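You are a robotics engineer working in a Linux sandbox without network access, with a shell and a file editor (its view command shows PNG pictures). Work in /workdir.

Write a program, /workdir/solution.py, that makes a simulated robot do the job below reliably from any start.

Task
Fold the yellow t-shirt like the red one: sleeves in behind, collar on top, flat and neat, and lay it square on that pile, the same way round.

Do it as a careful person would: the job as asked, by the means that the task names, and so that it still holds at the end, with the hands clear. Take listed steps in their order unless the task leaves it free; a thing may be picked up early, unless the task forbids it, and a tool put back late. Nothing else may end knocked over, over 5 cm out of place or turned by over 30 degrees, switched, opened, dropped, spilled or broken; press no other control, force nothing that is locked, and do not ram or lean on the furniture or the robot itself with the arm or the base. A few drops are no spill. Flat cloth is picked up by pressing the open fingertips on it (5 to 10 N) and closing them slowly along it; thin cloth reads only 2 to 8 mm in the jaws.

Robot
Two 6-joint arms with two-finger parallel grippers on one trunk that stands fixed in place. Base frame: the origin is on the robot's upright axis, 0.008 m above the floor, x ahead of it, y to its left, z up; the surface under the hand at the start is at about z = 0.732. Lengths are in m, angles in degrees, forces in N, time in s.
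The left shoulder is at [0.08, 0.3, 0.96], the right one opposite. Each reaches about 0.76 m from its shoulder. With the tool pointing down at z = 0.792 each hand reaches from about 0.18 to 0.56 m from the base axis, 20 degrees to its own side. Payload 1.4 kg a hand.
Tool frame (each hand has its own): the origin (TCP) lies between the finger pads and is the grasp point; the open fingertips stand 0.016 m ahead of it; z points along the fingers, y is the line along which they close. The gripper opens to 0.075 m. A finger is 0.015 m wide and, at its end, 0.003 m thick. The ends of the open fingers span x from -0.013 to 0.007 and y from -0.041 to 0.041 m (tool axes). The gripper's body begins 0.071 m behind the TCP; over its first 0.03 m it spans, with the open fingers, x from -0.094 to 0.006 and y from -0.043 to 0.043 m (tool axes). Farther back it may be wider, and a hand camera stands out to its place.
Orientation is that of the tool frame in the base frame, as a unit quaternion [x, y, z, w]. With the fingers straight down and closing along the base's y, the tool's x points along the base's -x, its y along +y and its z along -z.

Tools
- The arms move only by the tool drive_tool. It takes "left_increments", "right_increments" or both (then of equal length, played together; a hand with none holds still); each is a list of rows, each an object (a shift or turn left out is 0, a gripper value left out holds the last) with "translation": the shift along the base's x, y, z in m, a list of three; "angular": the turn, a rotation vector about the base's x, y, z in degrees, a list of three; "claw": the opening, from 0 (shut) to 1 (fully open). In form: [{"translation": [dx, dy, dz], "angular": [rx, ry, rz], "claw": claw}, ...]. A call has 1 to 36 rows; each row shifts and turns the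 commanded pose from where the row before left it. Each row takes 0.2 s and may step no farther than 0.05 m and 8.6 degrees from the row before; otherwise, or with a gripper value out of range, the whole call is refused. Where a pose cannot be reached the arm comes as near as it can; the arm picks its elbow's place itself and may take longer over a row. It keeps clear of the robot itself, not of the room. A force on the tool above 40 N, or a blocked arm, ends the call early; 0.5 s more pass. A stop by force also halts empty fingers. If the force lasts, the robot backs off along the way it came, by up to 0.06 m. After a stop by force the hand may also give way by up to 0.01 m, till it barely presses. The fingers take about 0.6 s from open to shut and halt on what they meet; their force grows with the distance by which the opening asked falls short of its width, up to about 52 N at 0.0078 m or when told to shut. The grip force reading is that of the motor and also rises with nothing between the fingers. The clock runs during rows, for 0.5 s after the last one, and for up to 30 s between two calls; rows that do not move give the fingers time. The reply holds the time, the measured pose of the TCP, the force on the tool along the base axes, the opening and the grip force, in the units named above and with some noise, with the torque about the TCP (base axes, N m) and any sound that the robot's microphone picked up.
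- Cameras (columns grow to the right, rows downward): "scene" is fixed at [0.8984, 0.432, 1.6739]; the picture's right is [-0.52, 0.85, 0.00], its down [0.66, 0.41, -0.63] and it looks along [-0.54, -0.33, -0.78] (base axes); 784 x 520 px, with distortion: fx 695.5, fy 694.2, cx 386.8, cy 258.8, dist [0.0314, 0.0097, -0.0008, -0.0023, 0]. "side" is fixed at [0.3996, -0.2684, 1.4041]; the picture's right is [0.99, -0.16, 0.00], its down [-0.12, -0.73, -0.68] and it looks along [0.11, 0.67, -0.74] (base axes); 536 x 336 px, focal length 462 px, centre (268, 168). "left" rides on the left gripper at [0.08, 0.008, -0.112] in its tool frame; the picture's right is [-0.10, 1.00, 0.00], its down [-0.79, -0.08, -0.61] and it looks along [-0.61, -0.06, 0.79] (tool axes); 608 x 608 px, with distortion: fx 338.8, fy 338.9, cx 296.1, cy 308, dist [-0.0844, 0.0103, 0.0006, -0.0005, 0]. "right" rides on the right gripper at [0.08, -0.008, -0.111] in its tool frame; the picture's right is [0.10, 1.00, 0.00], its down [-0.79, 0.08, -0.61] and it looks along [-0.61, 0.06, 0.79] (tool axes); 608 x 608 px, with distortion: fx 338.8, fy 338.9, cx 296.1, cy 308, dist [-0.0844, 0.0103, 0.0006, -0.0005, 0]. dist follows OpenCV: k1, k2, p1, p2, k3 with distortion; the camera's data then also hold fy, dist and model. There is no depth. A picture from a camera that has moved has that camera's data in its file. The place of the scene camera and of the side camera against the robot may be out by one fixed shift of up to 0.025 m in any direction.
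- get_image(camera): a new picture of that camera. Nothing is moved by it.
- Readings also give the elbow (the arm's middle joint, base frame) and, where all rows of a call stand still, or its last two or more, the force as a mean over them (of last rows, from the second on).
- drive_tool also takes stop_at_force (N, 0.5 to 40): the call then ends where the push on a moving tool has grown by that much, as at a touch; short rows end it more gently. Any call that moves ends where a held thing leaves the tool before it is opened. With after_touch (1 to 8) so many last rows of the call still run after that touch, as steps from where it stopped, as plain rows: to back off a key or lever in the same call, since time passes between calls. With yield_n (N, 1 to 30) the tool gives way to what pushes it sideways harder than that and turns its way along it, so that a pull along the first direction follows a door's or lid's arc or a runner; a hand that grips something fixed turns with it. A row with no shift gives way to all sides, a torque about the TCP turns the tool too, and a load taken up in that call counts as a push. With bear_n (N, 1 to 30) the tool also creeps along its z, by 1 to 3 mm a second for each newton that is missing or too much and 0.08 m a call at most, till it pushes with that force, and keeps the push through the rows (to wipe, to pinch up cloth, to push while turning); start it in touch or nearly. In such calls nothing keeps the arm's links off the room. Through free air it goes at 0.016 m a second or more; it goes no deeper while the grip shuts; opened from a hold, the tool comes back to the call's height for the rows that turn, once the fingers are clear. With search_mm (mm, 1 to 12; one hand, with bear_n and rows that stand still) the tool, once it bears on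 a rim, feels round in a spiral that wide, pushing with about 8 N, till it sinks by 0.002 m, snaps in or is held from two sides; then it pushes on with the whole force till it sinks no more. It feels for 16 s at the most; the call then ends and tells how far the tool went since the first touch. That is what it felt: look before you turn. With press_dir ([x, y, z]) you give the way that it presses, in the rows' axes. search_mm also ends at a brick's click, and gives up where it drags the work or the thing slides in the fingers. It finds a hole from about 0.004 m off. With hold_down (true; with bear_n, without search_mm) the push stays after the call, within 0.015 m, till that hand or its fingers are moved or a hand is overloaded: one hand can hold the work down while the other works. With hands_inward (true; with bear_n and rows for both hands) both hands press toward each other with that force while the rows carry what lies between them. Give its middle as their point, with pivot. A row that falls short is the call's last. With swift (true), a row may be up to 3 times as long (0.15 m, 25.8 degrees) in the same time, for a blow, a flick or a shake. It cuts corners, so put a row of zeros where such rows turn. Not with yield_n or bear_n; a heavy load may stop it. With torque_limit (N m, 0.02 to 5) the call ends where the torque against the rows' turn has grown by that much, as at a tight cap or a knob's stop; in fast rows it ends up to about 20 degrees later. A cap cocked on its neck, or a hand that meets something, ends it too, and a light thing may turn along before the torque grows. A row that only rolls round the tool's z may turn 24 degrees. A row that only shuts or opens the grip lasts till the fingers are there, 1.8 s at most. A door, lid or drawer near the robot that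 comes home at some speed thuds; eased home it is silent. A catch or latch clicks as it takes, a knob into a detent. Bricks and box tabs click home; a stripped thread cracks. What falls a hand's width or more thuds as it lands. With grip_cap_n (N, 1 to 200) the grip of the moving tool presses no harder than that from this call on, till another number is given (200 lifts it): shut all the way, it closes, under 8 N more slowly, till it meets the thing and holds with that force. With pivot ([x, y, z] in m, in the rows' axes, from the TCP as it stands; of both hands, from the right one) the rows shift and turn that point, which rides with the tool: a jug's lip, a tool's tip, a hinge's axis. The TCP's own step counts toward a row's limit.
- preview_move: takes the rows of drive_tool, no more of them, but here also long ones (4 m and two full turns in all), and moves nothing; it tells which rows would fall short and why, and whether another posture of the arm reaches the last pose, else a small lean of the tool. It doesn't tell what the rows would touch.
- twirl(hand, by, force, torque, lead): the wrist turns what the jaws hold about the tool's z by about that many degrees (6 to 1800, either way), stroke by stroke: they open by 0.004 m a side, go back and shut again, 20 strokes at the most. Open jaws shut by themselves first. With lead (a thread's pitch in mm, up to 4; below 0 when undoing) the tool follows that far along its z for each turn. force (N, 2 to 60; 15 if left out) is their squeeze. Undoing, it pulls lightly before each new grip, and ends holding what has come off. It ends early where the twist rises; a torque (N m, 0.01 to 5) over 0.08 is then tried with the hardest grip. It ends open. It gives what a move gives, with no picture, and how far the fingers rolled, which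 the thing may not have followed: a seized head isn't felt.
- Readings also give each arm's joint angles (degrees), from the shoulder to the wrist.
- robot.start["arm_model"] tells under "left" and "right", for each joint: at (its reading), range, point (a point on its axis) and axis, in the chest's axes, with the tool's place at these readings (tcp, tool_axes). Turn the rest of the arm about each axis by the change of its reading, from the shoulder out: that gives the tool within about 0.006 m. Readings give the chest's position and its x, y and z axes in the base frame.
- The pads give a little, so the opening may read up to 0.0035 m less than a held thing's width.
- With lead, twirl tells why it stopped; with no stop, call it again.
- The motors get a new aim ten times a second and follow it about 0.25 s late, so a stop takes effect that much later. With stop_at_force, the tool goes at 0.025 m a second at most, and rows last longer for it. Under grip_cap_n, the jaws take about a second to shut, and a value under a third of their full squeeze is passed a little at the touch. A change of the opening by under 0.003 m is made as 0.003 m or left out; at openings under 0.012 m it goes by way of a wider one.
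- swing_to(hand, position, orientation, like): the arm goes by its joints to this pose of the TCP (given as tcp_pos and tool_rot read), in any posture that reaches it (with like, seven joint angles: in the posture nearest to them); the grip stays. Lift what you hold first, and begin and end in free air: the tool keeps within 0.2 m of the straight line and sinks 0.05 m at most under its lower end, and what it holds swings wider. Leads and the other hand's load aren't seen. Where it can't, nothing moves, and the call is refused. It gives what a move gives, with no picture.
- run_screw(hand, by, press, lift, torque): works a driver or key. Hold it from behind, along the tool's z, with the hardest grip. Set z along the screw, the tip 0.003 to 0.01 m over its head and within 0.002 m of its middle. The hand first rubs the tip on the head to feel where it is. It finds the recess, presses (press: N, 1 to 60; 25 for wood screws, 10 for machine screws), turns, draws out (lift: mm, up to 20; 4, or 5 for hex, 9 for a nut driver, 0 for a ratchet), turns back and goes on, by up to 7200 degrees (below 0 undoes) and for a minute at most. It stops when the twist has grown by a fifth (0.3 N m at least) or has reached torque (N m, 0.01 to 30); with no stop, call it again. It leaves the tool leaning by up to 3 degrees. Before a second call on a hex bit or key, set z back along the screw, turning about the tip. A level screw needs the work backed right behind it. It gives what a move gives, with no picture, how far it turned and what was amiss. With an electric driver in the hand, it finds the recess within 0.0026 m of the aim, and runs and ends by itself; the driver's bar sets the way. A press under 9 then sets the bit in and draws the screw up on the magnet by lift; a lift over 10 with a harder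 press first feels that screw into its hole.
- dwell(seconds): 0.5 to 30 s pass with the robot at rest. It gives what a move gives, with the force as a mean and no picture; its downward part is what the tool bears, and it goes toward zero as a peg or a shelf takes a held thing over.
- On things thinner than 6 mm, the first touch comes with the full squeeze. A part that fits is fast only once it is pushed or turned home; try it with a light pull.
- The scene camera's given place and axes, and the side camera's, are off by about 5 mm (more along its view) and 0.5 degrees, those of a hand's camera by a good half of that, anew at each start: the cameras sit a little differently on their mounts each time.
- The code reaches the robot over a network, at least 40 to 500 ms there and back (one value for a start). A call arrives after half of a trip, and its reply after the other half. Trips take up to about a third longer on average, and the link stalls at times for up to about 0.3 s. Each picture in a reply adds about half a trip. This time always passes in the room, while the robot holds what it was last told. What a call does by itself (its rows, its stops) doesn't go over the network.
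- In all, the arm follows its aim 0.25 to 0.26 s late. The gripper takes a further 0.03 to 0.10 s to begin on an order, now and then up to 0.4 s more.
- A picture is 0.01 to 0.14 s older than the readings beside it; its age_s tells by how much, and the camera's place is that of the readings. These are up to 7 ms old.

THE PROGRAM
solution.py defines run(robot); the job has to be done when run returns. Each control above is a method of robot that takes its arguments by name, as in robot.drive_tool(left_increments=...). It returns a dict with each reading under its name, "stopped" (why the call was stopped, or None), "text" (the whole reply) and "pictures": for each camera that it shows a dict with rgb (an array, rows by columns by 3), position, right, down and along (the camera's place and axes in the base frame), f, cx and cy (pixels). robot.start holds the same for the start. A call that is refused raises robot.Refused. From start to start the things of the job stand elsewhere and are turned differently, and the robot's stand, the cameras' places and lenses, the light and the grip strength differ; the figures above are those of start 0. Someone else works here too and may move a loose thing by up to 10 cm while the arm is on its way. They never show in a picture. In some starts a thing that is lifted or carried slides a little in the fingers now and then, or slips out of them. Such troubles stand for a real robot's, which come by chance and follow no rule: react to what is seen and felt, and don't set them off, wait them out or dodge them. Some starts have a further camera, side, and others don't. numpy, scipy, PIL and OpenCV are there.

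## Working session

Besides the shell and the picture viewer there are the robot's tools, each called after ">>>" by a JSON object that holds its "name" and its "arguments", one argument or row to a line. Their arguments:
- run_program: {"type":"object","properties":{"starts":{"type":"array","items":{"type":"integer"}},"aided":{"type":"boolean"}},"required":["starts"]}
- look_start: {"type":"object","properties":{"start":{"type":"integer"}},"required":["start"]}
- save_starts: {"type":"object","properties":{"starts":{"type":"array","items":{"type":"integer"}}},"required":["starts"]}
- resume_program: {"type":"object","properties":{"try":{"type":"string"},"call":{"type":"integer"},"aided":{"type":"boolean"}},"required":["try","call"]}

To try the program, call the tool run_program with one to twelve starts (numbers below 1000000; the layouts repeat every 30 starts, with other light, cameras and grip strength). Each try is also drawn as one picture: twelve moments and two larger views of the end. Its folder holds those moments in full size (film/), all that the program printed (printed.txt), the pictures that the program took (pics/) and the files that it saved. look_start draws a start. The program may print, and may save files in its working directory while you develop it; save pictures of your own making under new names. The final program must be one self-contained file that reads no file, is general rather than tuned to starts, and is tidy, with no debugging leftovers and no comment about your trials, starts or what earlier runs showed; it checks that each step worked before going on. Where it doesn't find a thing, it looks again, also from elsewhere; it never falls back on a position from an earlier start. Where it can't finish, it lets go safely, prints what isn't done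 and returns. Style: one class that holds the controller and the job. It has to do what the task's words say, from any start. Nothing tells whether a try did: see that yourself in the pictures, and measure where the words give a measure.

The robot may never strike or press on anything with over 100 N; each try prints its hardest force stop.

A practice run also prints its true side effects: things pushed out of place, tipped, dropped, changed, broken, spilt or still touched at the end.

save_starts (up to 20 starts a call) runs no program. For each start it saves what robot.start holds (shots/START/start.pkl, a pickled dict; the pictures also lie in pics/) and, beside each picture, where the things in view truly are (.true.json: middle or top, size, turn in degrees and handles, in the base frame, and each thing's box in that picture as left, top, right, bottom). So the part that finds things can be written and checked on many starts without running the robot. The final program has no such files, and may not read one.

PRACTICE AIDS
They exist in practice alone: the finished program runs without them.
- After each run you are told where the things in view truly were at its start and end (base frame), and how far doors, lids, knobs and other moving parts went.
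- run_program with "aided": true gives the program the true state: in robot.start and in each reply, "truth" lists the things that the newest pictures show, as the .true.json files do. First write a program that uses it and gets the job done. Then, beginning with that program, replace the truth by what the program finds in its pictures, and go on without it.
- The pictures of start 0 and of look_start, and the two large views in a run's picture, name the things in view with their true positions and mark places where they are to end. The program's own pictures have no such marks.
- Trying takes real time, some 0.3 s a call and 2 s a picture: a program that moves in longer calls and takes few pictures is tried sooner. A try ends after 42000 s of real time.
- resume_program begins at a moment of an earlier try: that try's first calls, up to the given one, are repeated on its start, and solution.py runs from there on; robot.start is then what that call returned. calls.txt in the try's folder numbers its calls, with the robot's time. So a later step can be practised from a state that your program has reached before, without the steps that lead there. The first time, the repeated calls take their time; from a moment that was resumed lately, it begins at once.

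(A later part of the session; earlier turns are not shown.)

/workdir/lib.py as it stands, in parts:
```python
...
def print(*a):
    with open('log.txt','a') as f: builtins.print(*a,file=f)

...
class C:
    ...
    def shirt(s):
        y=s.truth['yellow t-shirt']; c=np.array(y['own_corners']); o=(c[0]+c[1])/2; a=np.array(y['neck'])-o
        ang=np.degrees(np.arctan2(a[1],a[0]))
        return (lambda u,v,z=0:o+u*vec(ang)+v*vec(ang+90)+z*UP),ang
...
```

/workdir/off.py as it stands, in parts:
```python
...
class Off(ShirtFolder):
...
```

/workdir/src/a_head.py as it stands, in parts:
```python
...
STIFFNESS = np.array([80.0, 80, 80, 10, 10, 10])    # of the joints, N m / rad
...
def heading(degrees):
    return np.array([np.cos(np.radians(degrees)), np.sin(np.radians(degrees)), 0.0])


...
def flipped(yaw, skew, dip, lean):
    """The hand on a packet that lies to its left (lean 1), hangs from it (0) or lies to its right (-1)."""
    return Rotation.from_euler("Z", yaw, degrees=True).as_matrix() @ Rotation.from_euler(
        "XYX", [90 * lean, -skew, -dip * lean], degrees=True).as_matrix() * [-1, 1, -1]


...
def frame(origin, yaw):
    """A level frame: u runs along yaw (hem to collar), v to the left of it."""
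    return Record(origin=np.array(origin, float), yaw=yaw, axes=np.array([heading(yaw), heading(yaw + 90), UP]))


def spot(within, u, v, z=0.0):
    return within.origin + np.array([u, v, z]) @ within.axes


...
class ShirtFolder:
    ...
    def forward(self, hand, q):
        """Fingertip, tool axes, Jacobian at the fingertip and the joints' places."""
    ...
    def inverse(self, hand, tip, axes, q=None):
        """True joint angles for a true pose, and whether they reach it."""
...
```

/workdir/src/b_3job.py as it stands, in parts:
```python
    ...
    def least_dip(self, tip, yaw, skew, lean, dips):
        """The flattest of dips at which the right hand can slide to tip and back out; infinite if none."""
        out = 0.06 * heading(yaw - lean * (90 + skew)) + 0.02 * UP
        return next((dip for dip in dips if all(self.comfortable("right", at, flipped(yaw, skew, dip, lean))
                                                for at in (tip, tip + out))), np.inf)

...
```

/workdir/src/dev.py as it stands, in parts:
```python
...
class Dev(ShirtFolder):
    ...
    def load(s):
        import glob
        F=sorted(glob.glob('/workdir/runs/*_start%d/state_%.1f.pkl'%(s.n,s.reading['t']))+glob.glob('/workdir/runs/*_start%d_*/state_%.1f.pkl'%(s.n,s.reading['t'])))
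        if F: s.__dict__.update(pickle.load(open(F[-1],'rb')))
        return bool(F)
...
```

```bash
cd /workdir && cat src/b_2hands.py src/b_3job.py
```

```text
    # -------------------------------------------------------------- handling cloth

    def reach(self, hand, tip, axes, width, press=0.0, rows=1):
        """A waypoint whose tool leans as little from these axes as it takes for the arm to get there."""
        outward = bearing(tip - self.arms[hand].point[0])
        leant = (turn(np.radians(lean * heading(outward - 90) + roll * heading(outward))) @ axes for lean, roll in LEANS)
        return pose(tip, next((it for it in leant if self.comfortable(hand, tip, it)), axes), width, press, rows)

    def holding(self, hand, thickness=0.0005):
        return self.reading[hand + "_grip_width"] > thickness

    def plan_grip(self, hand, edge, inward, bite, end, spin=0, pitches=range(-20, 46, 5), facing=None):
        """The best way to pinch an edge and take it to end, the hand turning by spin; or None."""
        inner = edge + bite * heading(inward)
        width = bite + 0.016
        facing = bearing(edge - self.arms[hand].point[0]) / 2 if facing is None else facing
        yaw = facing + min(wrap(inward + 90 - facing), wrap(inward - 90 - facing), key=abs)
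        best = None
        for pitch in sorted(pitches, key=abs):
            if best and abs(pitch) >= best.cost:
                break
            if not all(self.comfortable(hand, at, attitude(yaw, pitch))
                       for at in (inner, inner - width / 2 * heading(inward), inner + 0.04 * UP)):
                continue
            leans = sorted((abs(pitch) + 1.5 * abs(p - pitch) + 1.2 * abs(r), p, r)
                           for p in pitches for r in range(-30, 31, 10))
            lean = next((it for it in leans if self.comfortable(hand, end, attitude(yaw + spin, *it[1:]))), None)
            if lean is None:
                break
            if not best or lean[0] < best.cost:
                best = Record(hand=hand, inner=inner, inward=heading(inward), width=width, cost=lean[0],
                              first=np.array([yaw, pitch, 0.0]), last=np.array([yaw + spin, *lean[1:]]))
        return best

    def pinch(self, grips, press):
        """One finger stands on the cloth while the other sweeps its edge up against it; True if all hands hold."""
        wide, shut = {}, {}
        for grip in grips:
            axes = attitude(*grip.first)
            shut[grip.hand] = grip.inner + 0.009 * abs(axes[2, 0]) * UP
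            wide[grip.hand] = pose(shut[grip.hand] - grip.width / 2 * grip.inward, axes, grip.width)
        for hand in SIDE.keys() - wide.keys():
            self.step_aside(hand)
        high, near = ({hand: self.reach(hand, at.tip + z * UP, at.axes, at.width, rows=3) for hand, at in wide.items()}
                      for z in (0.07, 0.032))
        if (self.travel(high) and self.move({hand: [at] for hand, at in near.items()})
                and all(self.unmoved(hand, "yellow", self.cloth, at + 0.003 * UP, 0.06) for hand, at in shut.items())):
            paths = {}
            for hand, at in wide.items():
                off = (near[hand].tip - self.true_pose(hand).tip) * [1, 1, 0]
                low = shut[hand] + off
                paths[hand] = [pose(at.tip + off + 0.008 * UP, at.axes, at.width, rows=2),
                               pose(at.tip + off, at.axes, at.width, press, rows=3),
                               pose(low, at.axes, 0, press, rows=6), pose(low, at.axes, 0, rows=3),
                               pose(low + 0.018 * UP, at.axes, 0, rows=2)]
            held = self.move(paths) and all(map(self.holding, wide))
            self.note("PINCH", *["%.1f" % (1000 * self.reading[hand + "_grip_width"]) for hand in wide])
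            self.seen("shut", *wide)
            if held:
                return True
            self.move({hand: [pose(shut[hand] + 0.006 * UP, at.axes, self.arms[hand].width),
                              pose(at.tip + 0.006 * UP, at.axes, at.width, rows=3)] for hand, at in wide.items()},
                      patience=4)
        self.move({hand: [at] for hand, at in high.items()}, patience=4)
        return False

    def arc(self, grip, start, end, height):
        """Eight waypoints that turn a pinched edge over."""
        path = []
        for angle in np.linspace(0, np.pi, 9)[1:]:
            share = (1 - np.cos(angle)) / 2
            axes = attitude(*grip.first + min(1, 1.3 * share) * (grip.last - grip.first))
            tip = start + share * (end - start)
            tip[2] += (self.table + height - tip[2]) * np.sin(angle)
            path.append(self.reach(grip.hand, tip, axes, 0))
        return path

    def let_go(self, hands, ahead):
        """Opens while moving on, so that the trailing finger strokes the pinched edge flat."""
        self.move({hand: [self.reach(hand, self.arms[hand].goal.tip + far * ahead + high * UP,
                                     self.arms[hand].goal.axes, 0.024, rows=2)
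                          for far, high in ((0.01, 0), (0.035, 0.004), (0.035, 0.06))] for hand in hands}, patience=6)

    def jaw(self, lower, axes, width, press=0.0, rows=3):
        """A waypoint of the right hand, lying on its side, by the place of its lower fingertip."""
        return self.reach("right", lower + width / 2 * axes[:, 1] * np.sign(axes[2, 1]), axes, width, press, rows)

    def withdraw(self):
        """Sets down whatever is still held, and takes both hands clear."""
        for hand, arm in self.arms.items():
            with suppress(self.robot.Refused):
                at = arm.goal
                if not arm.width and self.holding(hand):
                    low = np.r_[at.tip[:2], min(at.tip[2], self.table + 0.07)]
                    self.move({hand: [self.reach(hand, low, at.axes, width, rows=3) for width in (0, 0.04)]}, patience=8)
                high = np.r_[at.tip[:2], max(at.tip[2], self.table + 0.14)]
                self.move({hand: [self.reach(hand, high, at.axes, max(arm.width, 0.04))]}, patience=4)
        for hand in SIDE:
            with suppress(self.robot.Refused):
                self.step_aside(hand)

    # ------------------------------------------------------------ folding the sides

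    def turn_in(self, side, edge, home, bite, spare, ahead, height, drop, press):
        """Turns the edge at (u, v), whose place in the open shirt is home, onto the back; v counts outward."""
        line = self.pile.size[1] / 2 - self.o.line
        u, v = np.clip(home, edge - 0.04, edge + 0.04) - [0, bite]
        end = spot(self.shirt, u + ahead, side * (2 * line - v + spare), drop)
        inward = -side * self.shirt.axes[1]
        grips = [self.plan_grip(hand, spot(self.shirt, edge[0], side * edge[1]), bearing(inward), bite, end + 0.02 * inward)
                 for hand in SIDE]
        grip = min(filter(None, grips), key=lambda it: it.cost - 6 * SIDE[it.hand] * side, default=None)
        self.note("plan", grip and (grip.hand, grip.first.round(), grip.last.round()), edge, home)
        if grip is None:
            return False
        known = self.outline()
        if self.pinch([grip], press):
            path = self.arc(grip, self.arms[grip.hand].goal.tip, end, height * (v - line))
            self.move({grip.hand: path}, step=0.03, patience=6)
            self.let_go([grip.hand], inward)
        self.track(known[:, side * known[1] < line - 0.03])
        return True

    def fold_side(self, side):
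        """Turns one side in, first by the hem's corner and then by the cuff, till nothing of it stands out."""
        o = self.o
        hem_tries = cuff_tries = 0
        while True:
            u, v = points = self.outline() * [[1], [side]]
            out = u[v > self.pile.size[1] / 2 + 0.032]
            if not len(out):
                self.top("sleeve")
                self.note("SIDE", [int(1000 * np.max(v[np.abs(u - at) < 0.02], initial=0)) for at in np.linspace(0.02, self.cut.length - 0.04, 5)])
                return
            if out.min() < 0.05 or out.max() < self.cut.length / 2:
                corner = points[:, np.argmax(v - (u if out.min() < 0.05 else 0))]
                reached = hem_tries < 4 and any(self.turn_in(
                    side, corner + [up, 0], (up, self.cut.half), bite=0.025 + 0.004 * hem_tries, spare=0.01, ahead=-0.006,
                    height=0.9, drop=0.012, press=2.5 + 0.5 * hem_tries) for up in (0.022, 0.035, 0.05, 0.07, 0.1))
                hem_tries += 1
            else:
                corner = points[:, np.argmax(v + 0.3 * u)]
                reached = cuff_tries < 4 and any(self.turn_in(
                    side, corner + along, self.cut.cuff[1] + along, bite=0.022 + 0.004 * cuff_tries, spare=0.022,
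                    ahead=-0.008, height=0.7, drop=0.02, press=2.5 + 0.5 * cuff_tries)
                    for along in np.outer((0, 0.4, 0.8), self.cut.cuff[0] - self.cut.cuff[1]))
                cuff_tries += 1
            if not reached:
                raise RuntimeError("a side of the shirt can't be turned in")

    # -------------------------------------------------------------- folding in half

    def draw_away(self, far):
        """Slides the strip away from the robot with the fingertips on its neck."""
        start, end = (spot(self.shirt, self.cut.length - 0.035 + u, 0) for u in (0, far))
        hand = "left" if end[1] > 0 else "right"
        axes = self.reach(hand, end + 0.03 * UP, attitude(bearing(end - self.arms[hand].point[0]), 10), 0).axes
        low = (0.009 * abs(axes[2, 0]) + 0.002) * UP
        self.step_aside(OTHER[hand])
        if (self.travel({hand: self.reach(hand, start + 0.07 * UP, axes, 0.06)})
                and self.unmoved(hand, "yellow", self.cloth, start + 0.004 * UP, 0.1)):
            self.move({hand: [pose(start + low + 0.01 * UP, axes, 0.06, rows=3), pose(start + low, axes, 0.06, 4, rows=3),
                              pose(end + low, axes, 0.06, 4, rows=10)]})
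            self.move({hand: [self.reach(hand, self.arms[hand].goal.tip + 0.07 * UP, axes, 0.06, rows=4)]}, patience=4)
        self.track(self.outline())
        self.note("DRAW", round(far, 3), self.shirt.origin[0].round(3))

    def hem_corners(self):
        """Where each hand is to take the strip's hem."""
        u, v = self.outline()
        across = {hand: side * ((side * v[u < u.min() + 0.04]).max() - 0.024) for hand, side in SIDE.items()}
        return {hand: spot(self.shirt, u[np.abs(v - at) < 0.01].min(), at) for hand, at in across.items()}

    def take_hem(self):
        """Pinches both corners of the hem, once they lie clear of the robot's trunk; returns the grips."""
        misses = 0
        for _ in range(7):
            corners = self.hem_corners()
            lacking = HEM_CLEAR + 0.004 * misses - min(corner[0] for corner in corners.values())
            if lacking > 0:
                self.draw_away(lacking + 0.028)
                continue
            pitch = 25 + max(0, 220 * (0.12 - np.linalg.norm(corners["left"] - corners["right"])))
            grips = [next(filter(None, (self.plan_grip(
                hand, corner, self.shirt.yaw - SIDE[hand] * slant, HEM_BITE + 0.003 * min(misses, 3),
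                corner + (0.52 - corner[0]) * self.shirt.axes[0] + 0.03 * UP, SIDE[hand] * (slant + 10),
                np.arange(pitch, 56, 5), -90 * SIDE[hand]) for slant in (10, 20, 0, 30, -10))), None)
                for hand, corner in corners.items()]
            self.note("plan", [grip and (grip.first.round(), grip.last.round()) for grip in grips])
            if all(grips) and self.pinch(grips, 2.5 + 0.3 * misses):
                return grips
            misses += 1
            self.track(self.outline())
        raise RuntimeError("the hem can't be picked up")

    def sight_collar(self):
        """(u, v) of the middle of the collar's end as the hands see it while they hold the hem over it, or None."""
        self.rest()
        self.views = [self.picture(hand) for hand in SIDE]
        u, v = local(self.shirt, self.places(np.argwhere(self.patch(self.views, "yellow", 0.005))))
        end = np.max(u[np.abs(v) < 0.08], initial=0)
        shoulders = v[(u > end - 0.035) & (np.abs(v) < 0.13)]
        if len(shoulders) and abs(np.ptp(shoulders) - self.pile.size[1]) < 0.05:
            return end, (shoulders.max() + shoulders.min()) / 2
        return None

    def fold_in_half(self):
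        """Lifts the hem, which draws the collar within reach, and lays it on the shoulders."""
        o = self.o
        for _ in range(3):
            grips = self.take_hem()
            ahead = self.shirt.axes[0]
            draw = np.clip(spot(self.shirt, self.cut.length, 0)[0] - 0.54, 0, 0.2)
            back = np.clip(min(grip.inner[0] for grip in grips) - HEM_CLEAR - 0.005, 0, draw)
            rise = np.interp(draw - back, [0, 0.025, 0.07, 0.105], [0.085, 0.125, 0.18, 0.22])
            half = np.linalg.norm(grips[0].inner - grips[1].inner) / 2

            def paths(collar, middle):
                return {grip.hand: [self.reach(grip.hand, grip.inner - back * ahead + z * UP, attitude(*grip.first), 0)
                                    for z in (0.04, rise)] + self.arc(
                    grip, grip.inner - back * ahead + rise * UP,
                    spot(self.shirt, collar - o.short - HEM_BITE, middle + o.offset + SIDE[grip.hand] * half, 0.03), 0.13)
                    for grip in grips}

            over = self.move({hand: path[:7] for hand, path in paths(self.cut.length - draw, 0).items()}, 0.025, 8)
            if over and all(map(self.holding, SIDE)):
                collar = self.sight_collar() or self.sight_collar() or (self.cut.length - draw, 0)
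                self.note("MID", round(collar[0] - self.cut.length + draw, 3), round(collar[1], 3))
                self.move({hand: path[7:] for hand, path in paths(*collar).items()}, 0.02, 8)
                self.let_go(SIDE, ahead)
                self.travel({hand: pose([0.4, 0.25 * side, self.table + 0.2], attitude(-45 * side, 15), OPEN)
                             for hand, side in SIDE.items()})
                return spot(self.shirt, collar[0] - self.cut.length / 4, collar[1], PACKET_RIM)
            self.move({grip.hand: [self.reach(grip.hand, grip.inner + z * UP, attitude(*grip.first), 0) for z in (0.08, 0.015)]
                       for grip in grips}, 0.025, 8)
            self.let_go(SIDE, -0.4 * ahead)
            known = self.outline()
            self.track(known[:, known[0] > self.cut.length / 2])
            self.draw_away(max(0, self.outline()[0].min()) + 0.02)
        raise RuntimeError("the hem keeps slipping from the fingers")

    # ----------------------------------------------------------------- onto the pile

    def least_dip(self, tip, yaw, skew, lean, dips):
        """The flattest of dips at which the right hand can slide to tip and back out; infinite if none."""
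        out = 0.06 * heading(yaw - lean * (90 + skew)) + 0.02 * UP
        return next((dip for dip in dips if all(self.comfortable("right", at, flipped(yaw, skew, dip, lean))
                                                for at in (tip, tip + out))), np.inf)

    def plan_scoop(self, packet):
        """Where the right hand takes the packet's side, and at which skew, so that it can also lay it down."""
        o = self.o
        u, v = local(packet, self.rim(self.cloth))
        sides = v[np.abs(u - o.gu) < 0.04]
        out = -sides.min() - o.deep
        plans = [Record(skew=skew, out=out, hang=sides.max() + out,
                        dip=self.least_dip(spot(packet, o.gu, -out, 0.01), packet.yaw, skew, 1, range(28, 60, 4)),
                        last_dip=self.least_dip(spot(self.pile, o.gu, out, o.ez), self.pile.yaw, skew, -1, range(o.edip, 80, 4)))
                 for skew in range(-15, 66, 5)]
        plan = min(plans, key=lambda it: o.skewcost * abs(it.skew) + it.dip + 0.6 * it.last_dip)
        if plan.dip + plan.last_dip == np.inf:
            raise RuntimeError("the folded shirt or the pile is out of reach")
        self.note("CARRY", plan.skew, plan.dip, plan.last_dip)
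        plan.way = (o.deep + 0.018) / np.cos(np.radians(plan.skew))
        return plan

    def scoop(self, place):
        """Slides a finger under the packet's right side and shuts on all its layers; returns it and the plan."""
        o = self.o
        for attempt in range(4):
            packet = self.measure_packet(place, self.shirt.yaw)
            self.top("packet", packet, 0.015, half=(0.16, 0.15))
            self.note("PACKET", (1000 * packet.size).astype(int), round(packet.yaw - self.shirt.yaw, 1))
            if np.abs(packet.size - self.pile.size).max() > 0.08:
                raise RuntimeError("the shirt hasn't folded to the size of the pile")
            place = spot(packet, 0, 0, PACKET_RIM)
            plan = self.plan_scoop(packet)
            inward, axes = heading(packet.yaw + 90 - plan.skew), flipped(packet.yaw, plan.skew, plan.dip, 1)
            hold = spot(packet, o.gu, -plan.out, 0.0025 - 0.0007 * attempt)
            beside = hold - plan.way * inward
            above = self.jaw(beside + 0.07 * UP, axes, OPEN)
            if not (self.travel({"right": above}) and self.unmoved("right", "yellow", self.cloth, beside + 0.01 * UP, 0.12)):
                continue
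            shut = self.move({"right": [
                self.jaw(beside + 0.01 * UP, axes, OPEN), self.jaw(beside, axes, OPEN, 1),
                self.jaw(hold - (o.more - 0.005) * inward, axes, OPEN, 1, rows=6),
                self.jaw(hold + 0.002 * UP, axes, 0, rows=5), self.jaw(hold + 0.01 * UP, axes, 0)]}, patience=2)
            self.seen("held", "right")
            self.note("HELD", self.reading["right_grip_width"])
            if shut and self.holding("right", 0.0055 - 0.0005 * attempt):
                return packet, plan
            self.move({"right": [self.jaw(at + 0.003 * UP, axes, OPEN) for at in (hold, beside)] + [above]}, patience=6)
        raise RuntimeError("the folded shirt can't be picked up whole")

    def carry(self, path):
        """Takes the packet through (tip, axes) and makes sure that it is still held."""
        done = self.move({"right": [self.reach("right", tip, axes, 0) for tip, axes in path]}, step=0.028, patience=8)
        if not self.holding("right", 0.002):
            raise RuntimeError("the folded shirt has slipped from the fingers")
        if not done:
            raise RuntimeError("the arm was stopped on its way to the pile")

    def lay_on_pile(self, place):
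        """Lifts the packet by its side till it hangs, and lays it down the other way, which brings the collar on top."""
        o = self.o
        self.step_aside("left")
        self.find_pile()
        packet, plan = self.scoop(place)
        hang, skew = plan.hang, plan.skew
        self.carry([(spot(packet, o.gu, far * hang - plan.out, 0.012 + high * hang), flipped(packet.yaw, skew, plan.dip, lean))
                    for far, high, lean in ((0.08, 0.3, 0.7), (0.3, 0.65, 0.3), (0.55, 1, 0), (0.5, 1.55, 0))])

        def hover(across):
            self.carry([(spot(self.pile, o.gu, across, hang + 0.09), flipped(self.pile.yaw, skew, 0, 0))])

        hover(-0.08)
        self.seen("hang", "right")
        if not self.unmoved("right", "red", self.pile.mask, spot(self.pile, 0, 0, PILE_RIM), 0.16):
            self.note("PILE moved")
        pile = self.pile
        end = spot(pile, o.gu + o.du, plan.out + o.over, o.ez)
        self.carry([(end - far * hang * pile.axes[1] + high * hang * UP, flipped(pile.yaw, skew, plan.last_dip, -lean))
                    for far, high, lean in o.lay])
        self.seen("laid", "right")
        axes = self.arms["right"].goal.axes
        clear = end + (plan.way + 0.015) * heading(pile.yaw + 90 + skew)
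        self.move({"right": [self.jaw(at, axes, 0.04, rows=4) for at in (end, clear, clear + 0.05 * UP)]}, patience=8)
```

```bash
cd /workdir && cat src/dev.py exp.py mk.sh s.py g.py ed.py
```

```text
import os, re, time, pickle, builtins
class Dev(ShirtFolder):
    def __init__(s,robot):
        s.t0=time.time(); s.truth={}; s.n=int(re.findall(r'start(\d+)',os.getcwd())[0]); s.k=0
        s.upd(robot.start); np.set_printoptions(suppress=True,precision=4,linewidth=200)
        super().__init__(robot)
    def upd(s,r):
        for t in r.get('truth') or []: s.truth[t['name']]=t
    def note(s,*a):
        with open('log.txt','a') as f: builtins.print(*a,file=f)
    def move(s,paths,*a,**k):
        ok=super().move(paths,*a,**k); r=s.reading
        import sys
        s.note('%s t=%.1f real=%.0f'%(sys._getframe(1).f_code.co_name,r['t'],time.time()-s.t0),('DRIFT' if any(s.arms[h].adrift for h in paths) else '') if ok else 'FAIL '+str(r['stopped'])+str([v for k,v in r.items() if 'out of reach' in k]))
        for h in paths:
            p=s.true_pose(h);g=paths[h][-1]
            s.note('   ',h[0],(p.tip-s.table*UP).round(4),'err',((p.tip-g.tip)*1000).round(1),np.degrees(turn_between(g.axes,p.axes)).round(1),'F',r[h+'_force'],'w',r[h+'_grip_width'],r[h+'_finger_force'],'q',np.degrees(s.joints(h)).round().astype(int))
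        return ok
    def picture(s,h):
        real=s.robot
        class Tap:
            def get_image(_,**k):
                r=real.get_image(**k); s.upd(r); return r
        s.robot=Tap()
        try: return super().picture(h)
        finally: s.robot=real
    def snap(s,tag,*cams,top=0.005):
        s.k+=1
        for c in cams:
            if c.startswith('top'):
                v=s.picture(c[3:]); X,Y=np.meshgrid(np.arange(0.8,0.1,-.001),np.arange(0.5,-0.7,-.001),indexing='ij')
                a,b=s.project(v,np.stack([X,Y,X*0+s.table+top],-1)); im=cv2.remap(v.rgb,a.astype('f'),b.astype('f'),cv2.INTER_CUBIC)
            elif c in SIDE: im=s.picture(c).rgb
            else:
                try: r=s.robot.get_image(camera=c)
                except s.robot.Refused: continue
                s.upd(r); im=r['pictures'][c]['rgb']
            cv2.imwrite(f'{tag}_{c}.jpg',im[...,::-1])
        y=s.truth.get('yellow t-shirt')
        if y: s.note('SNAP',tag,y['own_corners'],y['neck'],'top %.3f'%(y['top_z']-s.table),y['lies_open'])
    def true_shirt(s):
        y=s.truth['yellow t-shirt']; c=np.array(y['own_corners']); o=(c[0]+c[1])/2; ang=bearing(np.array(y['neck'])-o); o[2]=s.table
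        return (lambda u,v,z=0:o+u*heading(ang)+v*heading(ang+90)+z*UP),ang
    def corner(s,i):
        c=np.array(s.truth['yellow t-shirt']['own_corners'][i]); c[2]=s.table; return c
    def seen(s,tag,*cams):
        if tag in s.show: s.snap('%02d%s'%(s.k,tag),*cams)
    show=()
    def top(s,tag,F=None,z=0.008,views=None,half=(0.24,0.2)):
        s.k+=1
        if F is None: F=frame(s.places(np.argwhere(s.cloth)).mean(0),s.shirt.yaw)
        U,V=np.meshgrid(np.arange(half[0],-half[0],-.001),np.arange(half[1],-half[1],-.001),indexing='ij');P=F.origin+U[...,None]*F.axes[0]+V[...,None]*F.axes[1];P[...,2]=s.table+z
        o=[cv2.remap(v.rgb,*[a.astype('f') for a in s.project(v,P)],cv2.INTER_CUBIC) for v in views or s.views]
        if tag in('end','packet'): [cv2.rectangle(i,(60,60),(240,260),(255,0,255),1) for i in o]
        cv2.imwrite('T%02d%s.jpg'%(s.k,tag),max(o,key=lambda i:(i[30:-30,70:-70].max(2)>70).sum())[...,::-1])
        y=s.truth.get('yellow t-shirt')
        if y: s.note('TOP',tag,'top %.3f'%(y['top_z']-s.table),y['lies_open'],local(s.shirt,np.array(y['own_corners']+[y['neck']])).T.round(3).tolist())
    def save(s,tag):
        keep={k:v for k,v in s.__dict__.items() if k not in('robot','o','show','t0','reading')}
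        pickle.dump(keep,open('state_%.1f.pkl'%s.reading['t'],'wb')); s.note('SAVED',tag,s.reading['t'])
    def load(s):
        import glob
        F=sorted(glob.glob('/workdir/runs/*_start%d/state_%.1f.pkl'%(s.n,s.reading['t']))+glob.glob('/workdir/runs/*_start%d_*/state_%.1f.pkl'%(s.n,s.reading['t'])))
        if F: s.__dict__.update(pickle.load(open(F[-1],'rb')))
        return bool(F)
    def finish(s):
        k=s.measure_packet(spot(s.pile,0,0,0.056),s.pile.yaw); r=s.truth.get('folded red t-shirt')
        P=frame([*r['centre'][:2],s.table],r['yaw']+90) if r else s.pile
        s.top('end',P,0.056,half=(0.16,0.15)); u,v=local(P,s.rim(s.cloth)); mm=lambda a:(1000*np.array(a)).round().astype(int)
        s.note('END',mm(local(P,k.origin)),'%.0f'%(k.yaw-P.yaw),mm(k.size),mm([u.min(),u.max(),v.min(),v.max()])); s.save('end')
STD=((1.2,1.05,0),(1.15,0.8,0.1),(0.85,0.5,0.5),(0.5,0.24,0.85),(0.25,0.1,1),(0,0,1))
MID=((1.15,1.0,0),(0.98,0.8,0.15),(0.62,0.56,0.5),(0.3,0.3,0.8),(0.1,0.1,1),(0,0,1))
BASE=dict(line=0.007,short=0.022,offset=0.002,gu=0.028,skewcost=0.35,edip=20,deep=0.046,more=0.015,ez=0.069,over=0.008,du=-0.002,lay=STD)
V={2:dict(),4:dict(lay=MID),13:dict(lay=MID),15:dict(skewcost=1),6:dict(skewcost=1,lay=MID),12:dict(),18:dict(lay=MID),9:dict(gu=0.04),14:dict(lay=MID,gu=0.04),17:dict(deep=0.056,lay=MID),19:dict(offset=0.008),7:dict(more=0.035,lay=MID)}
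def run(robot):
    c=Dev(robot); c.o=Record(**{**BASE,**V.get(c.n%30,{})}); c.show=('held','hang','laid')
    try:
        views=c.calibrate(); c.table_top=c.find_table_top(views); c.pile=c.measure_pile(views); c.find_pile(); c.find_shirt()
        for side in(-1,1): c.fold_side(side)
        c.save('strip'); c.place=c.fold_in_half(); c.save('half'); c.lay_on_pile(c.place); c.finish()
    except RuntimeError as e: print(e)
    c.withdraw()
cd /workdir; cat src/a_head.py $(ls src/b_*.py 2>/dev/null) src/dev.py exp.py > solution.py; python3 -c "import solution"; date
import sys,glob,re
for d in sorted(glob.glob(f'runs/{sys.argv[1]}_*'),key=lambda d:int(re.findall(r'start(\d+)',d)[0])):
    t=open(d+'/log.txt').read()
    o=[d[14:],'top',*[x[2:].lstrip('0') for x in re.findall(r'TOP \w+ top ([\d.]+)',t)]]
    for k in sys.argv[2:]:
        f=re.findall(r'(?m)^'+k+r' ([^\n]*)',t)
        if f: o+=[k[:3],'|'.join(f)]
    o+=[re.sub(r'real=\d+ |None|the arm would |\(1 is.*?\)','',x)[:90] for x in re.findall(r'\w+ t=\S+ real=\d+ (?:FAIL|DRIFT)[^\n]*|plan None',t)][:3]
    print(re.sub(' +',' ',' '.join(o)).replace(', ',' ').replace('[ ','['))
import sys,glob,re,cv2,numpy as np,os
# g.py prefix cols height pattern[:index] ... : grid over all runs of a prefix
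pre,cols,h=sys.argv[1],int(sys.argv[2]),int(sys.argv[3]); ims=[]
pre,*only=pre.split(',')
for d in sorted(glob.glob(f'runs/{pre}_*'),key=lambda d:int(re.findall(r'start(\d+)',d)[0])):
    n=re.findall(r'start(\d+)',d)[0]
    if only and n not in only: continue
    for p in sys.argv[4:]:
        p,*i=p.split(':'); F=sorted(glob.glob(f'{d}/{p}'))
        if i: F=[F[int(i[0])]] if -len(F)<=int(i[0])<len(F) else [None]
        for f in F:
            m=cv2.imread(f) if f else np.zeros((480,400,3),np.uint8); m=cv2.resize(m,(int(m.shape[1]*h/m.shape[0]),h),interpolation=cv2.INTER_AREA); t=n+' '+os.path.basename(f or '')[:-4]
            cv2.putText(m,t,(4,14),0,0.45,(0,0,0),3);cv2.putText(m,t,(4,14),0,0.45,(255,255,255),1); ims.append(m)
rows=[np.hstack(ims[i:i+cols]) for i in range(0,len(ims),cols)];W=max(r.shape[1] for r in rows)
cv2.imwrite('pics/m.png',np.vstack([np.pad(r,((0,0),(0,W-r.shape[1]),(0,0))) for r in rows]))
def edit(f,*pairs):
    s=open(f).read()
    for a,b in zip(pairs[::2],pairs[1::2]):
        assert s.count(a)==1,(s.count(a),a)
        s=s.replace(a,b)
    open(f,'w').write(s)
def method(f,name,new):
    import re
    s=open(f).read(); a=s.index('    def '+name+'('); m=re.search(r'\n(    def |    @|    # ---)',s[a+5:]); b=a+5+m.start()+1 if m else len(s)
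    open(f,'w').write(s[:a]+(new.strip('\n')+'\n\n' if new else '')+s[b:])
```

```bash
cd /workdir && ls runs | tail -14; ls runs/017_*start92*; grep -n -A40 "^PACKET" runs/017_*start92*/log.txt | cut -c1-260 | head -60
```

```text
015_start78
016_start0
017_start102
017_start103
017_start104
017_start105
017_start107
017_start108
017_start109
017_start92
017_start94
017_start96
017_start97
017_start99
03held_right.jpg
05held_right.jpg
07held_right.jpg
09held_right.jpg
T01sleeve.jpg
T02sleeve.jpg
T03packet.jpg
T05packet.jpg
T07packet.jpg
T09packet.jpg
calls.txt
film
film.png
log.txt
pics
printed.txt
solution.py
state_158.2.pkl
state_199.7.pkl
177:PACKET [197 185] -2.5
178-CARRY 55 28 20
179-travel t=216.8 real=773 
180-    r [ 0.3862 -0.0273  0.1048] err [ 0.6  0.5 -0.9] [-0.1  0.1 -0.2] F [1.2, 0.4, 2.2] w 0.0744 0.3 q [ 32  25 153 -60  84  89]
181-WRONG 0
182-scoop t=219.8 real=776 FAIL stopped in row 9 (right hand): the force on the tool passed its limit at 40 N (the readings are from after the stop); the commanded pose is now the measured one[]
183-    r [ 0.3929 -0.0212  0.0383] err [-66.9 -51.1  25.8] [ 0.5  0.4 -0.5] F [0.3, -0.2, -0.3] w 0.0744 0.1 q [ 32  46 148 -77  84  90]
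184-SNAP 03held [[0.522, 0.063, 0.735], [0.513, 0.117, 0.737], [0.446, 0.041, 0.744], [0.441, 0.109, 0.737]] [0.522, 0.072, 0.732] top 0.043 0.28
185-HELD 0.0744
186-scoop t=221.6 real=783 FAIL stopped in row 3 (right hand): the force on the tool passed its limit at 40 N (the readings are from after the stop); the commanded pose is now the measured one[]
187-    r [ 0.4143 -0.0061  0.0363] err [ 28.6  21.7 -69.3] [ 0.2  1.2 -0.3] F [-0.1, -0.5, 0.3] w 0.0744 0.0 q [ 32  46 142 -69  84  90]
188-travel t=222.9 real=794 FAIL stopped in row 3 (right hand): the force on the tool passed its limit at 40 N (the readings are from after the stop); the commanded pose is now the measured one[]
189-    r [ 0.4219 -0.0026  0.0341] err [  -4.5   -2.3 -200.9] [ 20.  -37.4 -14.8] F [0.6, 0.0, -0.1] w 0.0744 0.1 q [ 31  42 137 -55  82  88]
190-travel t=231.1 real=848 DRIFT
191-    r [0.3767 0.0446 0.231 ] err [-0.9 -0.5 -4. ] [0.  0.2 0.2] F [-0.6, -1.0, -0.6] w 0.0744 0.1 q [ 58  38  59  74 106 -71]
192-travel t=239.5 real=854 
193-    r [0.4284 0.0001 0.2299] err [-0.2 -0.7 -5. ] [-0.7  0.6  0.1] F [3.6, 1.6, 1.0] w 0.0744 0.1 q [28 42 53 77 72 74]
194-TOP packet top 0.043 0.28 [[0.266, -0.019], [0.262, 0.037], [0.188, -0.033], [0.189, 0.035], [0.267, -0.009]]
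195:PACKET [197 185] -1.9
196-CARRY 55 28 20
197-travel t=244.7 real=858 
198-    r [ 0.389  -0.0313  0.1043] err [-0.5 -0.4 -0.7] [-0.1 -0.1  0.1] F [0.5, -1.1, 0.1] w 0.0744 0.0 q [ 30  25 153 -60  82  88]
199-WRONG 0
200-scoop t=247.7 real=861 FAIL stopped in row 9 (right hand): the force on the tool passed its limit at 40 N (the readings are from after the stop); the commanded pose is now the measured one[]
201-    r [ 0.3947 -0.0262  0.0388] err [-68.3 -53.9  27. ] [0.9 0.2 0.2] F [0.4, 0.9, 0.0] w 0.0744 0.0 q [ 30  47 148 -77  81  88]
202-SNAP 05held [[0.523, 0.063, 0.735], [0.514, 0.118, 0.737], [0.447, 0.042, 0.744], [0.441, 0.109, 0.737]] [0.523, 0.073, 0.732] top 0.043 0.28
203-HELD 0.0744
204-scoop t=249.5 real=868 FAIL stopped in row 3 (right hand): the force on the tool passed its limit at 47 N (the readings are from after the stop); the commanded pose is now the measured one[]
205-    r [ 0.4149 -0.0124  0.036 ] err [ 25.4  18.5 -68.9] [ 0.6  1.4 -0.1] F [0.6, 0.1, 0.4] w 0.0744 0.0 q [ 30  47 142 -70  82  89]
206-travel t=250.8 real=877 FAIL stopped in row 3 (right hand): the force on the tool passed its limit at 45 N (the readings are from after the stop); the commanded pose is now the measured one[]
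207-    r [ 0.4295 -0.0059  0.0325] err [   0.8   -4.7 -202.5] [ 19.  -34.1 -13. ] F [1.6, 0.7, -0.8] w 0.0744 0.1 q [ 29  41 134 -47  78  87]
208-TOP packet top 0.043 0.28 [[0.266, -0.019], [0.262, 0.037], [0.188, -0.033], [0.189, 0.035], [0.267, -0.009]]
209:PACKET [196 213] 0.0
210-CARRY 55 28 20
211-travel t=255.2 real=912 DRIFT
212-    r [ 0.3925 -0.0334  0.1011] err [-2.9 -1.4 -3.1] [-0.4  0.3 -0. ] F [0.6, 0.1, 1.2] w 0.0744 0.0 q [ 29  26 152 -59  79  86]
213-WRONG 0
214-scoop t=259.3 real=915 FAIL stopped in row 9 (right hand): the force on the tool passed its limit at 45 N (the readings are from after the stop); the commanded pose is now the measured one[]
215-    r [ 0.4045 -0.0264  0.038 ] err [-62.5 -55.3  26.9] [ 0.8  0.5 -0.1] F [0.7, 0.5, -0.8] w 0.0744 0.0 q [ 28  46 146 -74  78  87]
216-SNAP 07held [[0.523, 0.063, 0.735], [0.514, 0.118, 0.737], [0.447, 0.042, 0.744], [0.441, 0.109, 0.737]] [0.523, 0.073, 0.732] top 0.043 0.28
217-HELD 0.0744
218-scoop t=262.5 real=929 DRIFT
219-    r [ 0.3934 -0.0344  0.0988] err [-2.  -2.3 -5.4] [-0.6  0.4 -0.3] F [0.6, -0.5, -2.1] w 0.0744 0.0 q [ 28  26 152 -59  79  86]
220-travel t=265.0 real=930 DRIFT
221-    r [0.4306 0.0099 0.2351] err [-0.4 -2.9  0.1] [-0.9  0.2 -0. ] F [-3.8, -2.6, -1.7] w 0.0744 0.2 q [29 44 47 80 72 74]
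222-TOP packet top 0.043 0.28 [[0.271, -0.009], [0.263, 0.047], [0.195, -0.028], [0.19, 0.04], [0.271, 0.001]]
223:PACKET [197 185] 1.8
224-CARRY 55 28 20
225-travel t=271.0 real=935 
226-    r [ 0.3973 -0.027   0.1024] err [ 0.2 -0.5 -1.1] [0.1 0.  0.1] F [-0.6, 0.0, 1.6] w 0.0744 0.1 q [ 28  27 150 -58  76  85]
227-WRONG 0
228-scoop t=273.9 real=938 FAIL stopped in row 9 (right hand): the force on the tool passed its limit at 40 N (the readings are from after the stop); the commanded pose is now the measured one[]
229-    r [ 0.4    -0.0233  0.0375] err [-66.8 -60.   27.1] [ 1.   0.6 -0. ] F [0.7, -0.2, 0.2] w 0.0744 0.1 q [ 28  47 146 -74  76  86]
230-SNAP 09held [[0.527, 0.073, 0.735], [0.514, 0.128, 0.737], [0.453, 0.047, 0.744], [0.442, 0.114, 0.736]] [0.526, 0.083, 0.732] top 0.043 0.28
231-HELD 0.0744
232-scoop t=275.6 real=942 FAIL stopped in row 3 (right hand): the force on the tool passed its limit at 46 N (the readings are from after the stop); the commanded pose is now the measured one[]
233-    r [ 0.4077 -0.0171  0.0367] err [ 10.5   9.4 -66.8] [ 1.1  1.5 -0.1] F [0.3, -0.4, -0.6] w 0.0744 0.1 q [ 29  47 143 -71  76  87]
234-withdraw t=276.6 real=943 
235-    l [0.271  0.3507 0.2819] err [1.  0.7 2.2] [1.  0.1 0.3] F [0.8, -0.5, -0.9] w 0.0744 0.0 q [-17 -17 107  79  76 -58]
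236-withdraw t=278.0 real=946 DRIFT
```

```bash
cd /workdir && python3 s.py 017 PACKET CARRY HELD END; cat t7.py; cat off.py
```

```text
92 top 25 28 43 43 43 43 PAC [197 185] -2.5|[197 185] -1.9|[196 213] 0.0|[197 185] 1.8 CAR 55 28 20|55 28 20|55 28 20|55 28 20 HEL 0.0744|0.0744|0.0744|0.0744 scoop t=219.8 FAIL stopped in row 9 (right hand): the force on the tool passed its limit a scoop t=221.6 FAIL stopped in row 3 (right hand): the force on the tool passed its limit a travel t=222.9 FAIL stopped in row 3 (right hand): the force on the tool passed its limit 
94 top 32 35 37 91 PAC [192 195] -1.6 CAR 40 28 20 HEL 0.0074 END [10 -2] 10 [177 174] [-90 107 -83 92]
96 top 24 24 36 87 PAC [192 174] -0.9 CAR 0 28 52 HEL 0.0074 END [8 7] -1 [188 191] [-87 101 -90 102] fold_in_half t=171.0 DRIFT fold_in_half t=175.6 DRIFT let_go t=177.6 DRIFT
97 top 29 23 39 91 PAC [203 180] -0.9 CAR 0 28 20 HEL 0.007 END [0 -14] 13 [194 168] [-110 106 -90 77]
99 top 27 32 41 84 PAC [192 162] -1.1 CAR 10 28 20 HEL 0.0069 END [1 -5] 1 [182 172] [-91 91 -90 82]
102 top 20 31 42 79 PAC [198 170] -3.7 CAR 10 28 24 HEL 0.0076 END [1 2] -3 [195 176] [-100 101 -85 94]
103 top 23 33 35 35 35 35 81 PAC [192 170] -1.9|[193 170] 0.5|[193 170] 5.4|[192 171] 9.3 CAR 50 28 20|50 28 20|50 28 20|50 28 20 HEL 0.075|0.075|0.075|0.0068 END [6 -7] 1 [190 174] [-90 101 -93 80] scoop t=202.5 FAIL stopped in row 9 (right hand): the force on the tool passed its limit a scoop t=205.3 DRIFT travel t=207.8 DRIFT
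104 top 25 25 44 86 PAC [190 174] -2.3 CAR 5 28 20 HEL 0.0077 END [11 3] 9 [187 180] [-94 109 -79 94]
105 top 24 29 41 83 PAC [198 180] -3.9 CAR 0 28 52 HEL 0.007 END [10 -6] 6 [189 186] [-93 109 -92 88]
107 top 23 32 40 82 PAC [199 175] -2.9 CAR 5 28 20 HEL 0.0076 END [-7 -1] -4 [191 175] [-104 91 -94 86]
108 top
109 top 30 43 33 80 PAC [198 178] -1.2 CAR 0 28 20 HEL 0.0084 END [5 -6] 0 [184 180] [-87 98 -95 84]
from off import *
import json
c=Off(0);c.table=0.735
L=[]
for n in range(20):
    tr=[t for f in glob.glob(f'shots/{n}/pics/*.true.json') for t in json.load(open(f))['things']]
    y=[t for t in tr if t['name'].startswith('yellow')][0];k=np.array(y['own_corners']);o=(k[0]+k[1])/2;o[2]=c.table
    r=[t for t in tr if 'red' in t['name']]
    L.append((frame(o,bearing(np.array(y['neck'])-o)),frame([*r[0]['centre'][:2],c.table],r[0]['yaw']+90) if r else None))
if __name__=='__main__':
  for n,(s,p) in enumerate(L):
    drag=np.clip(spot(s,.3,0)[0]-.42,0,.16);pk=frame(spot(s,.3-drag,0),s.yaw)
    a=[max([r for r in range(0,80,5) if all(c.comfortable('right',spot(pk,0,v,0.02),attitude(pk.yaw,b,r)) for v in(-.12,-.03))],default=-1) for b in(-20,-10,0,10,20)]
    b=p and [max([r for r in range(0,80,5) if all(c.comfortable('right',spot(p,0,v,0.06),attitude(p.yaw,b,-r)) for v in(.11,.03))],default=-1) for b in(-20,-10,0,10,20)]
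    print(n,s.origin[:2].round(2),round(s.yaw),a,p and (p.origin[:2].round(2),p.yaw),b)
import pickle,glob,sys,time,re
exec(''.join(open(f).read() for f in ['src/a_head.py']+sorted(glob.glob('src/b_*.py'))))
np.set_printoptions(suppress=True,precision=4,linewidth=200)
class Off(ShirtFolder):
    def note(s,*a): pass
    def __init__(s,n):
        d=s.d=pickle.load(open(f'runs/009_start{n}/data.pkl','rb'))
        super().__init__(Record(start=d['start'])); s.views=[]
        for h,shot,r in d['views']:
            s.reading=r; s.robot.get_image=lambda camera:{'pictures':{h:shot}}; s.views.append(s.picture(h))
        s.truth=d['truth']; s.zt=s.truth['folded red t-shirt']['centre'][2]-0.0312
        y=s.truth['yellow t-shirt']; c=np.array(y['own_corners']); s.o=(c[0]+c[1])/2; s.ang=bearing(np.array(y['neck'])-s.o)
STARTS=[0,2,3,5,6,7,8,11,12,15,16,18]
half=np.array([(0,0),(0,.15),(.235,.15),(.215,.19),(.305,.235),(.365,.128),(.4,.055),(.385,0)])
poly=np.vstack([half,half[::-1]*[1,-1]])
T=np.vstack([np.linspace(a,b,int(np.linalg.norm(a-b)*2000)+1) for a,b in zip(poly,poly[1:])])
from scipy.spatial import cKDTree
tree=cKDTree(T)
def shirt_err(c,views):
    P=[]
    for v in views:
        k=c.colours(v); y=c.from_above(v,k.yellow.astype('f'),c.table+0.003)>0.5; t=c.from_above(v,k.table.astype('f'),c.table+0.003)>0.5
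        y=y.astype(np.uint8); e=(y>cv2.erode(y,np.ones((3,3))))&(cv2.dilate(t.astype(np.uint8),np.ones((7,7)))>0)
        P.append(c.places(np.argwhere(e)))
    P=(np.vstack(P)-c.o)@np.array([heading(c.ang),heading(c.ang+90)]).T
    x=np.zeros(3)
    for i in range(60):
        R=np.array([[np.cos(x[2]),-np.sin(x[2])],[np.sin(x[2]),np.cos(x[2])]]);Q=(P-[.2,0]-x[:2])@R+[.2,0]
        d,j=tree.query(Q);k=d<max(0.008,0.04-i*.001);E=(Q-T[j])[k];L=Q[k]-Q[k].mean(0)
        x+=1.5*np.r_[E.mean(0),(L[:,0]*E[:,1]-L[:,1]*E[:,0]).sum()/(L**2).sum()]
    return np.r_[x[:2]*1000,np.degrees(x[2])].round(1)
```

```bash
cd /workdir && cat > t10.py <<'E'
from off import *
c=Off(0)
def rho(c,tip,axes,d):
    q,_=c.inverse('right',tip,axes); J=c.forward('right',q)[2][:3]; C=J@np.diag(1/STIFFNESS)@J.T
    return (C[2]@d)/C[2,2],C[2,2]
for d in sorted(glob.glob('runs/017_*')):
    F=sorted(glob.glob(d+'/state_*.pkl'),key=lambda f:float(f.split('_')[-1][:-4]))
    if len(F)<2: continue
    c.__dict__.update(pickle.load(open(F[1],'rb')))
    pk=frame(np.r_[c.place[:2],c.table],c.shirt.yaw-2)
    print(d[9:],pk.origin[:2].round(2),round(pk.yaw),c.pile.origin[:2].round(2),round(c.pile.yaw),re.findall('CARRY (.*)',open(d+'/log.txt').read())[0])
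    o=[]
    for sk in range(0,61,10):
        a=c.least_dip(spot(pk,.028,-.04,.01),pk.yaw,sk,1,range(28,60,4)); b=c.least_dip(spot(c.pile,.028,.04,.069),c.pile.yaw,sk,-1,range(20,80,4))
        o.append('%d:%s/%s r%.2f'%(sk,a,b,rho(c,spot(pk,.028,-.1,0.003),flipped(pk.yaw,sk,min(a,60),1),heading(pk.yaw+90-sk))[0]))
    print('   ',*o,sep='  ')
E
python3 t10.py
```

```text
start102 [0.44 0.01] 2 [ 0.27 -0.34] -6 10 28 24
     0:28/32 r0.28  10:28/24 r0.31  20:28/36 r0.38  30:28/40 r0.47  40:28/44 r0.54  50:28/44 r0.59  60:28/44 r0.60
start103 [0.43 0.08] 4 [ 0.5  -0.33] -27 50 28 20
     0:28/inf r0.28  10:28/inf r0.33  20:28/inf r0.41  30:28/72 r0.49  40:28/36 r0.55  50:28/20 r0.58  60:28/20 r0.58
start104 [0.44 0.03] 4 [ 0.46 -0.34] 21 5 28 20
     0:28/20 r0.26  10:28/20 r0.29  20:28/20 r0.36  30:28/20 r0.44  40:28/20 r0.51  50:28/20 r0.56  60:28/28 r0.58
start105 [0.44 0.  ] 4 [ 0.35 -0.41] -26 0 28 52
     0:28/52 r0.27  10:28/40 r0.29  20:28/28 r0.35  30:28/20 r0.43  40:28/20 r0.51  50:28/20 r0.57  60:28/20 r0.59
start107 [0.44 0.07] -12 [ 0.42 -0.32] 14 5 28 20
     0:28/28 r0.37  10:28/20 r0.46  20:28/20 r0.53  30:28/20 r0.58  40:28/20 r0.60  50:28/20 r0.59  60:28/28 r0.58
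start109 [ 0.44 -0.03] -4 [ 0.41 -0.46] 17 0 28 20
     0:28/20 r0.30  10:28/20 r0.33  20:28/20 r0.39  30:28/20 r0.48  40:28/32 r0.55  50:28/44 r0.59  60:28/48 r0.61
start92 [0.44 0.07] 3 [ 0.54 -0.32] -27 55 28 20
     0:28/inf r0.27  10:28/inf r0.32  20:28/inf r0.41  30:28/inf r0.49  40:28/inf r0.55  50:28/24 r0.58  60:28/20 r0.59
start94 [0.45 0.02] 8 [ 0.39 -0.37] -25 40 28 20
     0:28/72 r0.24  10:28/64 r0.26  20:28/48 r0.31  30:28/32 r0.39  40:28/20 r0.47  50:28/20 r0.54  60:28/20 r0.57
start96 [ 0.44 -0.1 ] -15 [ 0.34 -0.51] -32 0 28 52
     0:28/52 r0.32  10:28/36 r0.35  20:28/20 r0.41  30:28/20 r0.50  40:28/20 r0.57  50:32/20 r0.67  60:36/20 r0.76
start97 [0.45 0.1 ] -17 [ 0.51 -0.3 ] 43 0 28 20
     0:28/20 r0.46  10:28/20 r0.53  20:28/20 r0.58  30:28/20 r0.59  40:28/24 r0.59  50:28/36 r0.57  60:inf/40 r0.97
start99 [0.43 0.07] -13 [ 0.4  -0.38] 0 10 28 20
     0:28/36 r0.39  10:28/24 r0.47  20:28/20 r0.54  30:28/20 r0.58  40:28/20 r0.60  50:28/20 r0.59  60:28/20 r0.57
```

```bash
cd /workdir && ls runs/017_start108/pics | grep png | tail -8; grep -v "^ " runs/017_start108/log.txt | tail -15 | cut -c1-150; python3 - <<'E'
import cv2,glob,numpy as np
F=sorted(glob.glob('runs/017_start108/pics/*right.png'))[-4:]+[sorted(glob.glob(f'runs/017_start{n}/pics/*right.png'))[9] for n in (99,102)]
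cv2.imwrite('pics/m.png',np.vstack([np.hstack([cv2.resize(cv2.imread(f),(420,420)) for f in F[i:i+3]]) for i in(0,3)]))
E
```

```text
032_left.png
033_right.png
037_left.png
038_right.png
056_right.png
060_right.png
064_right.png
067_right.png
touch_table t=60.8 real=63 
travel t=63.2 real=66 
cal 0.5856411903915866 0.7345083161090621 [np.float64(0.734576723118083), np.float64(0.7353555763462357)]
travel t=69.6 real=71 
PILE again [0.1749 0.1809]
travel t=77.6 real=77 
PILE again [0.1746 0.183 ]
travel t=86.1 real=83 
PILE again [0.1741 0.1852]
travel t=89.5 real=87 
PILE again [0.1741 0.1838]
withdraw t=92.3 real=90 
withdraw t=93.4 real=91 
travel t=95.0 real=92 
travel t=100.6 real=95 
```

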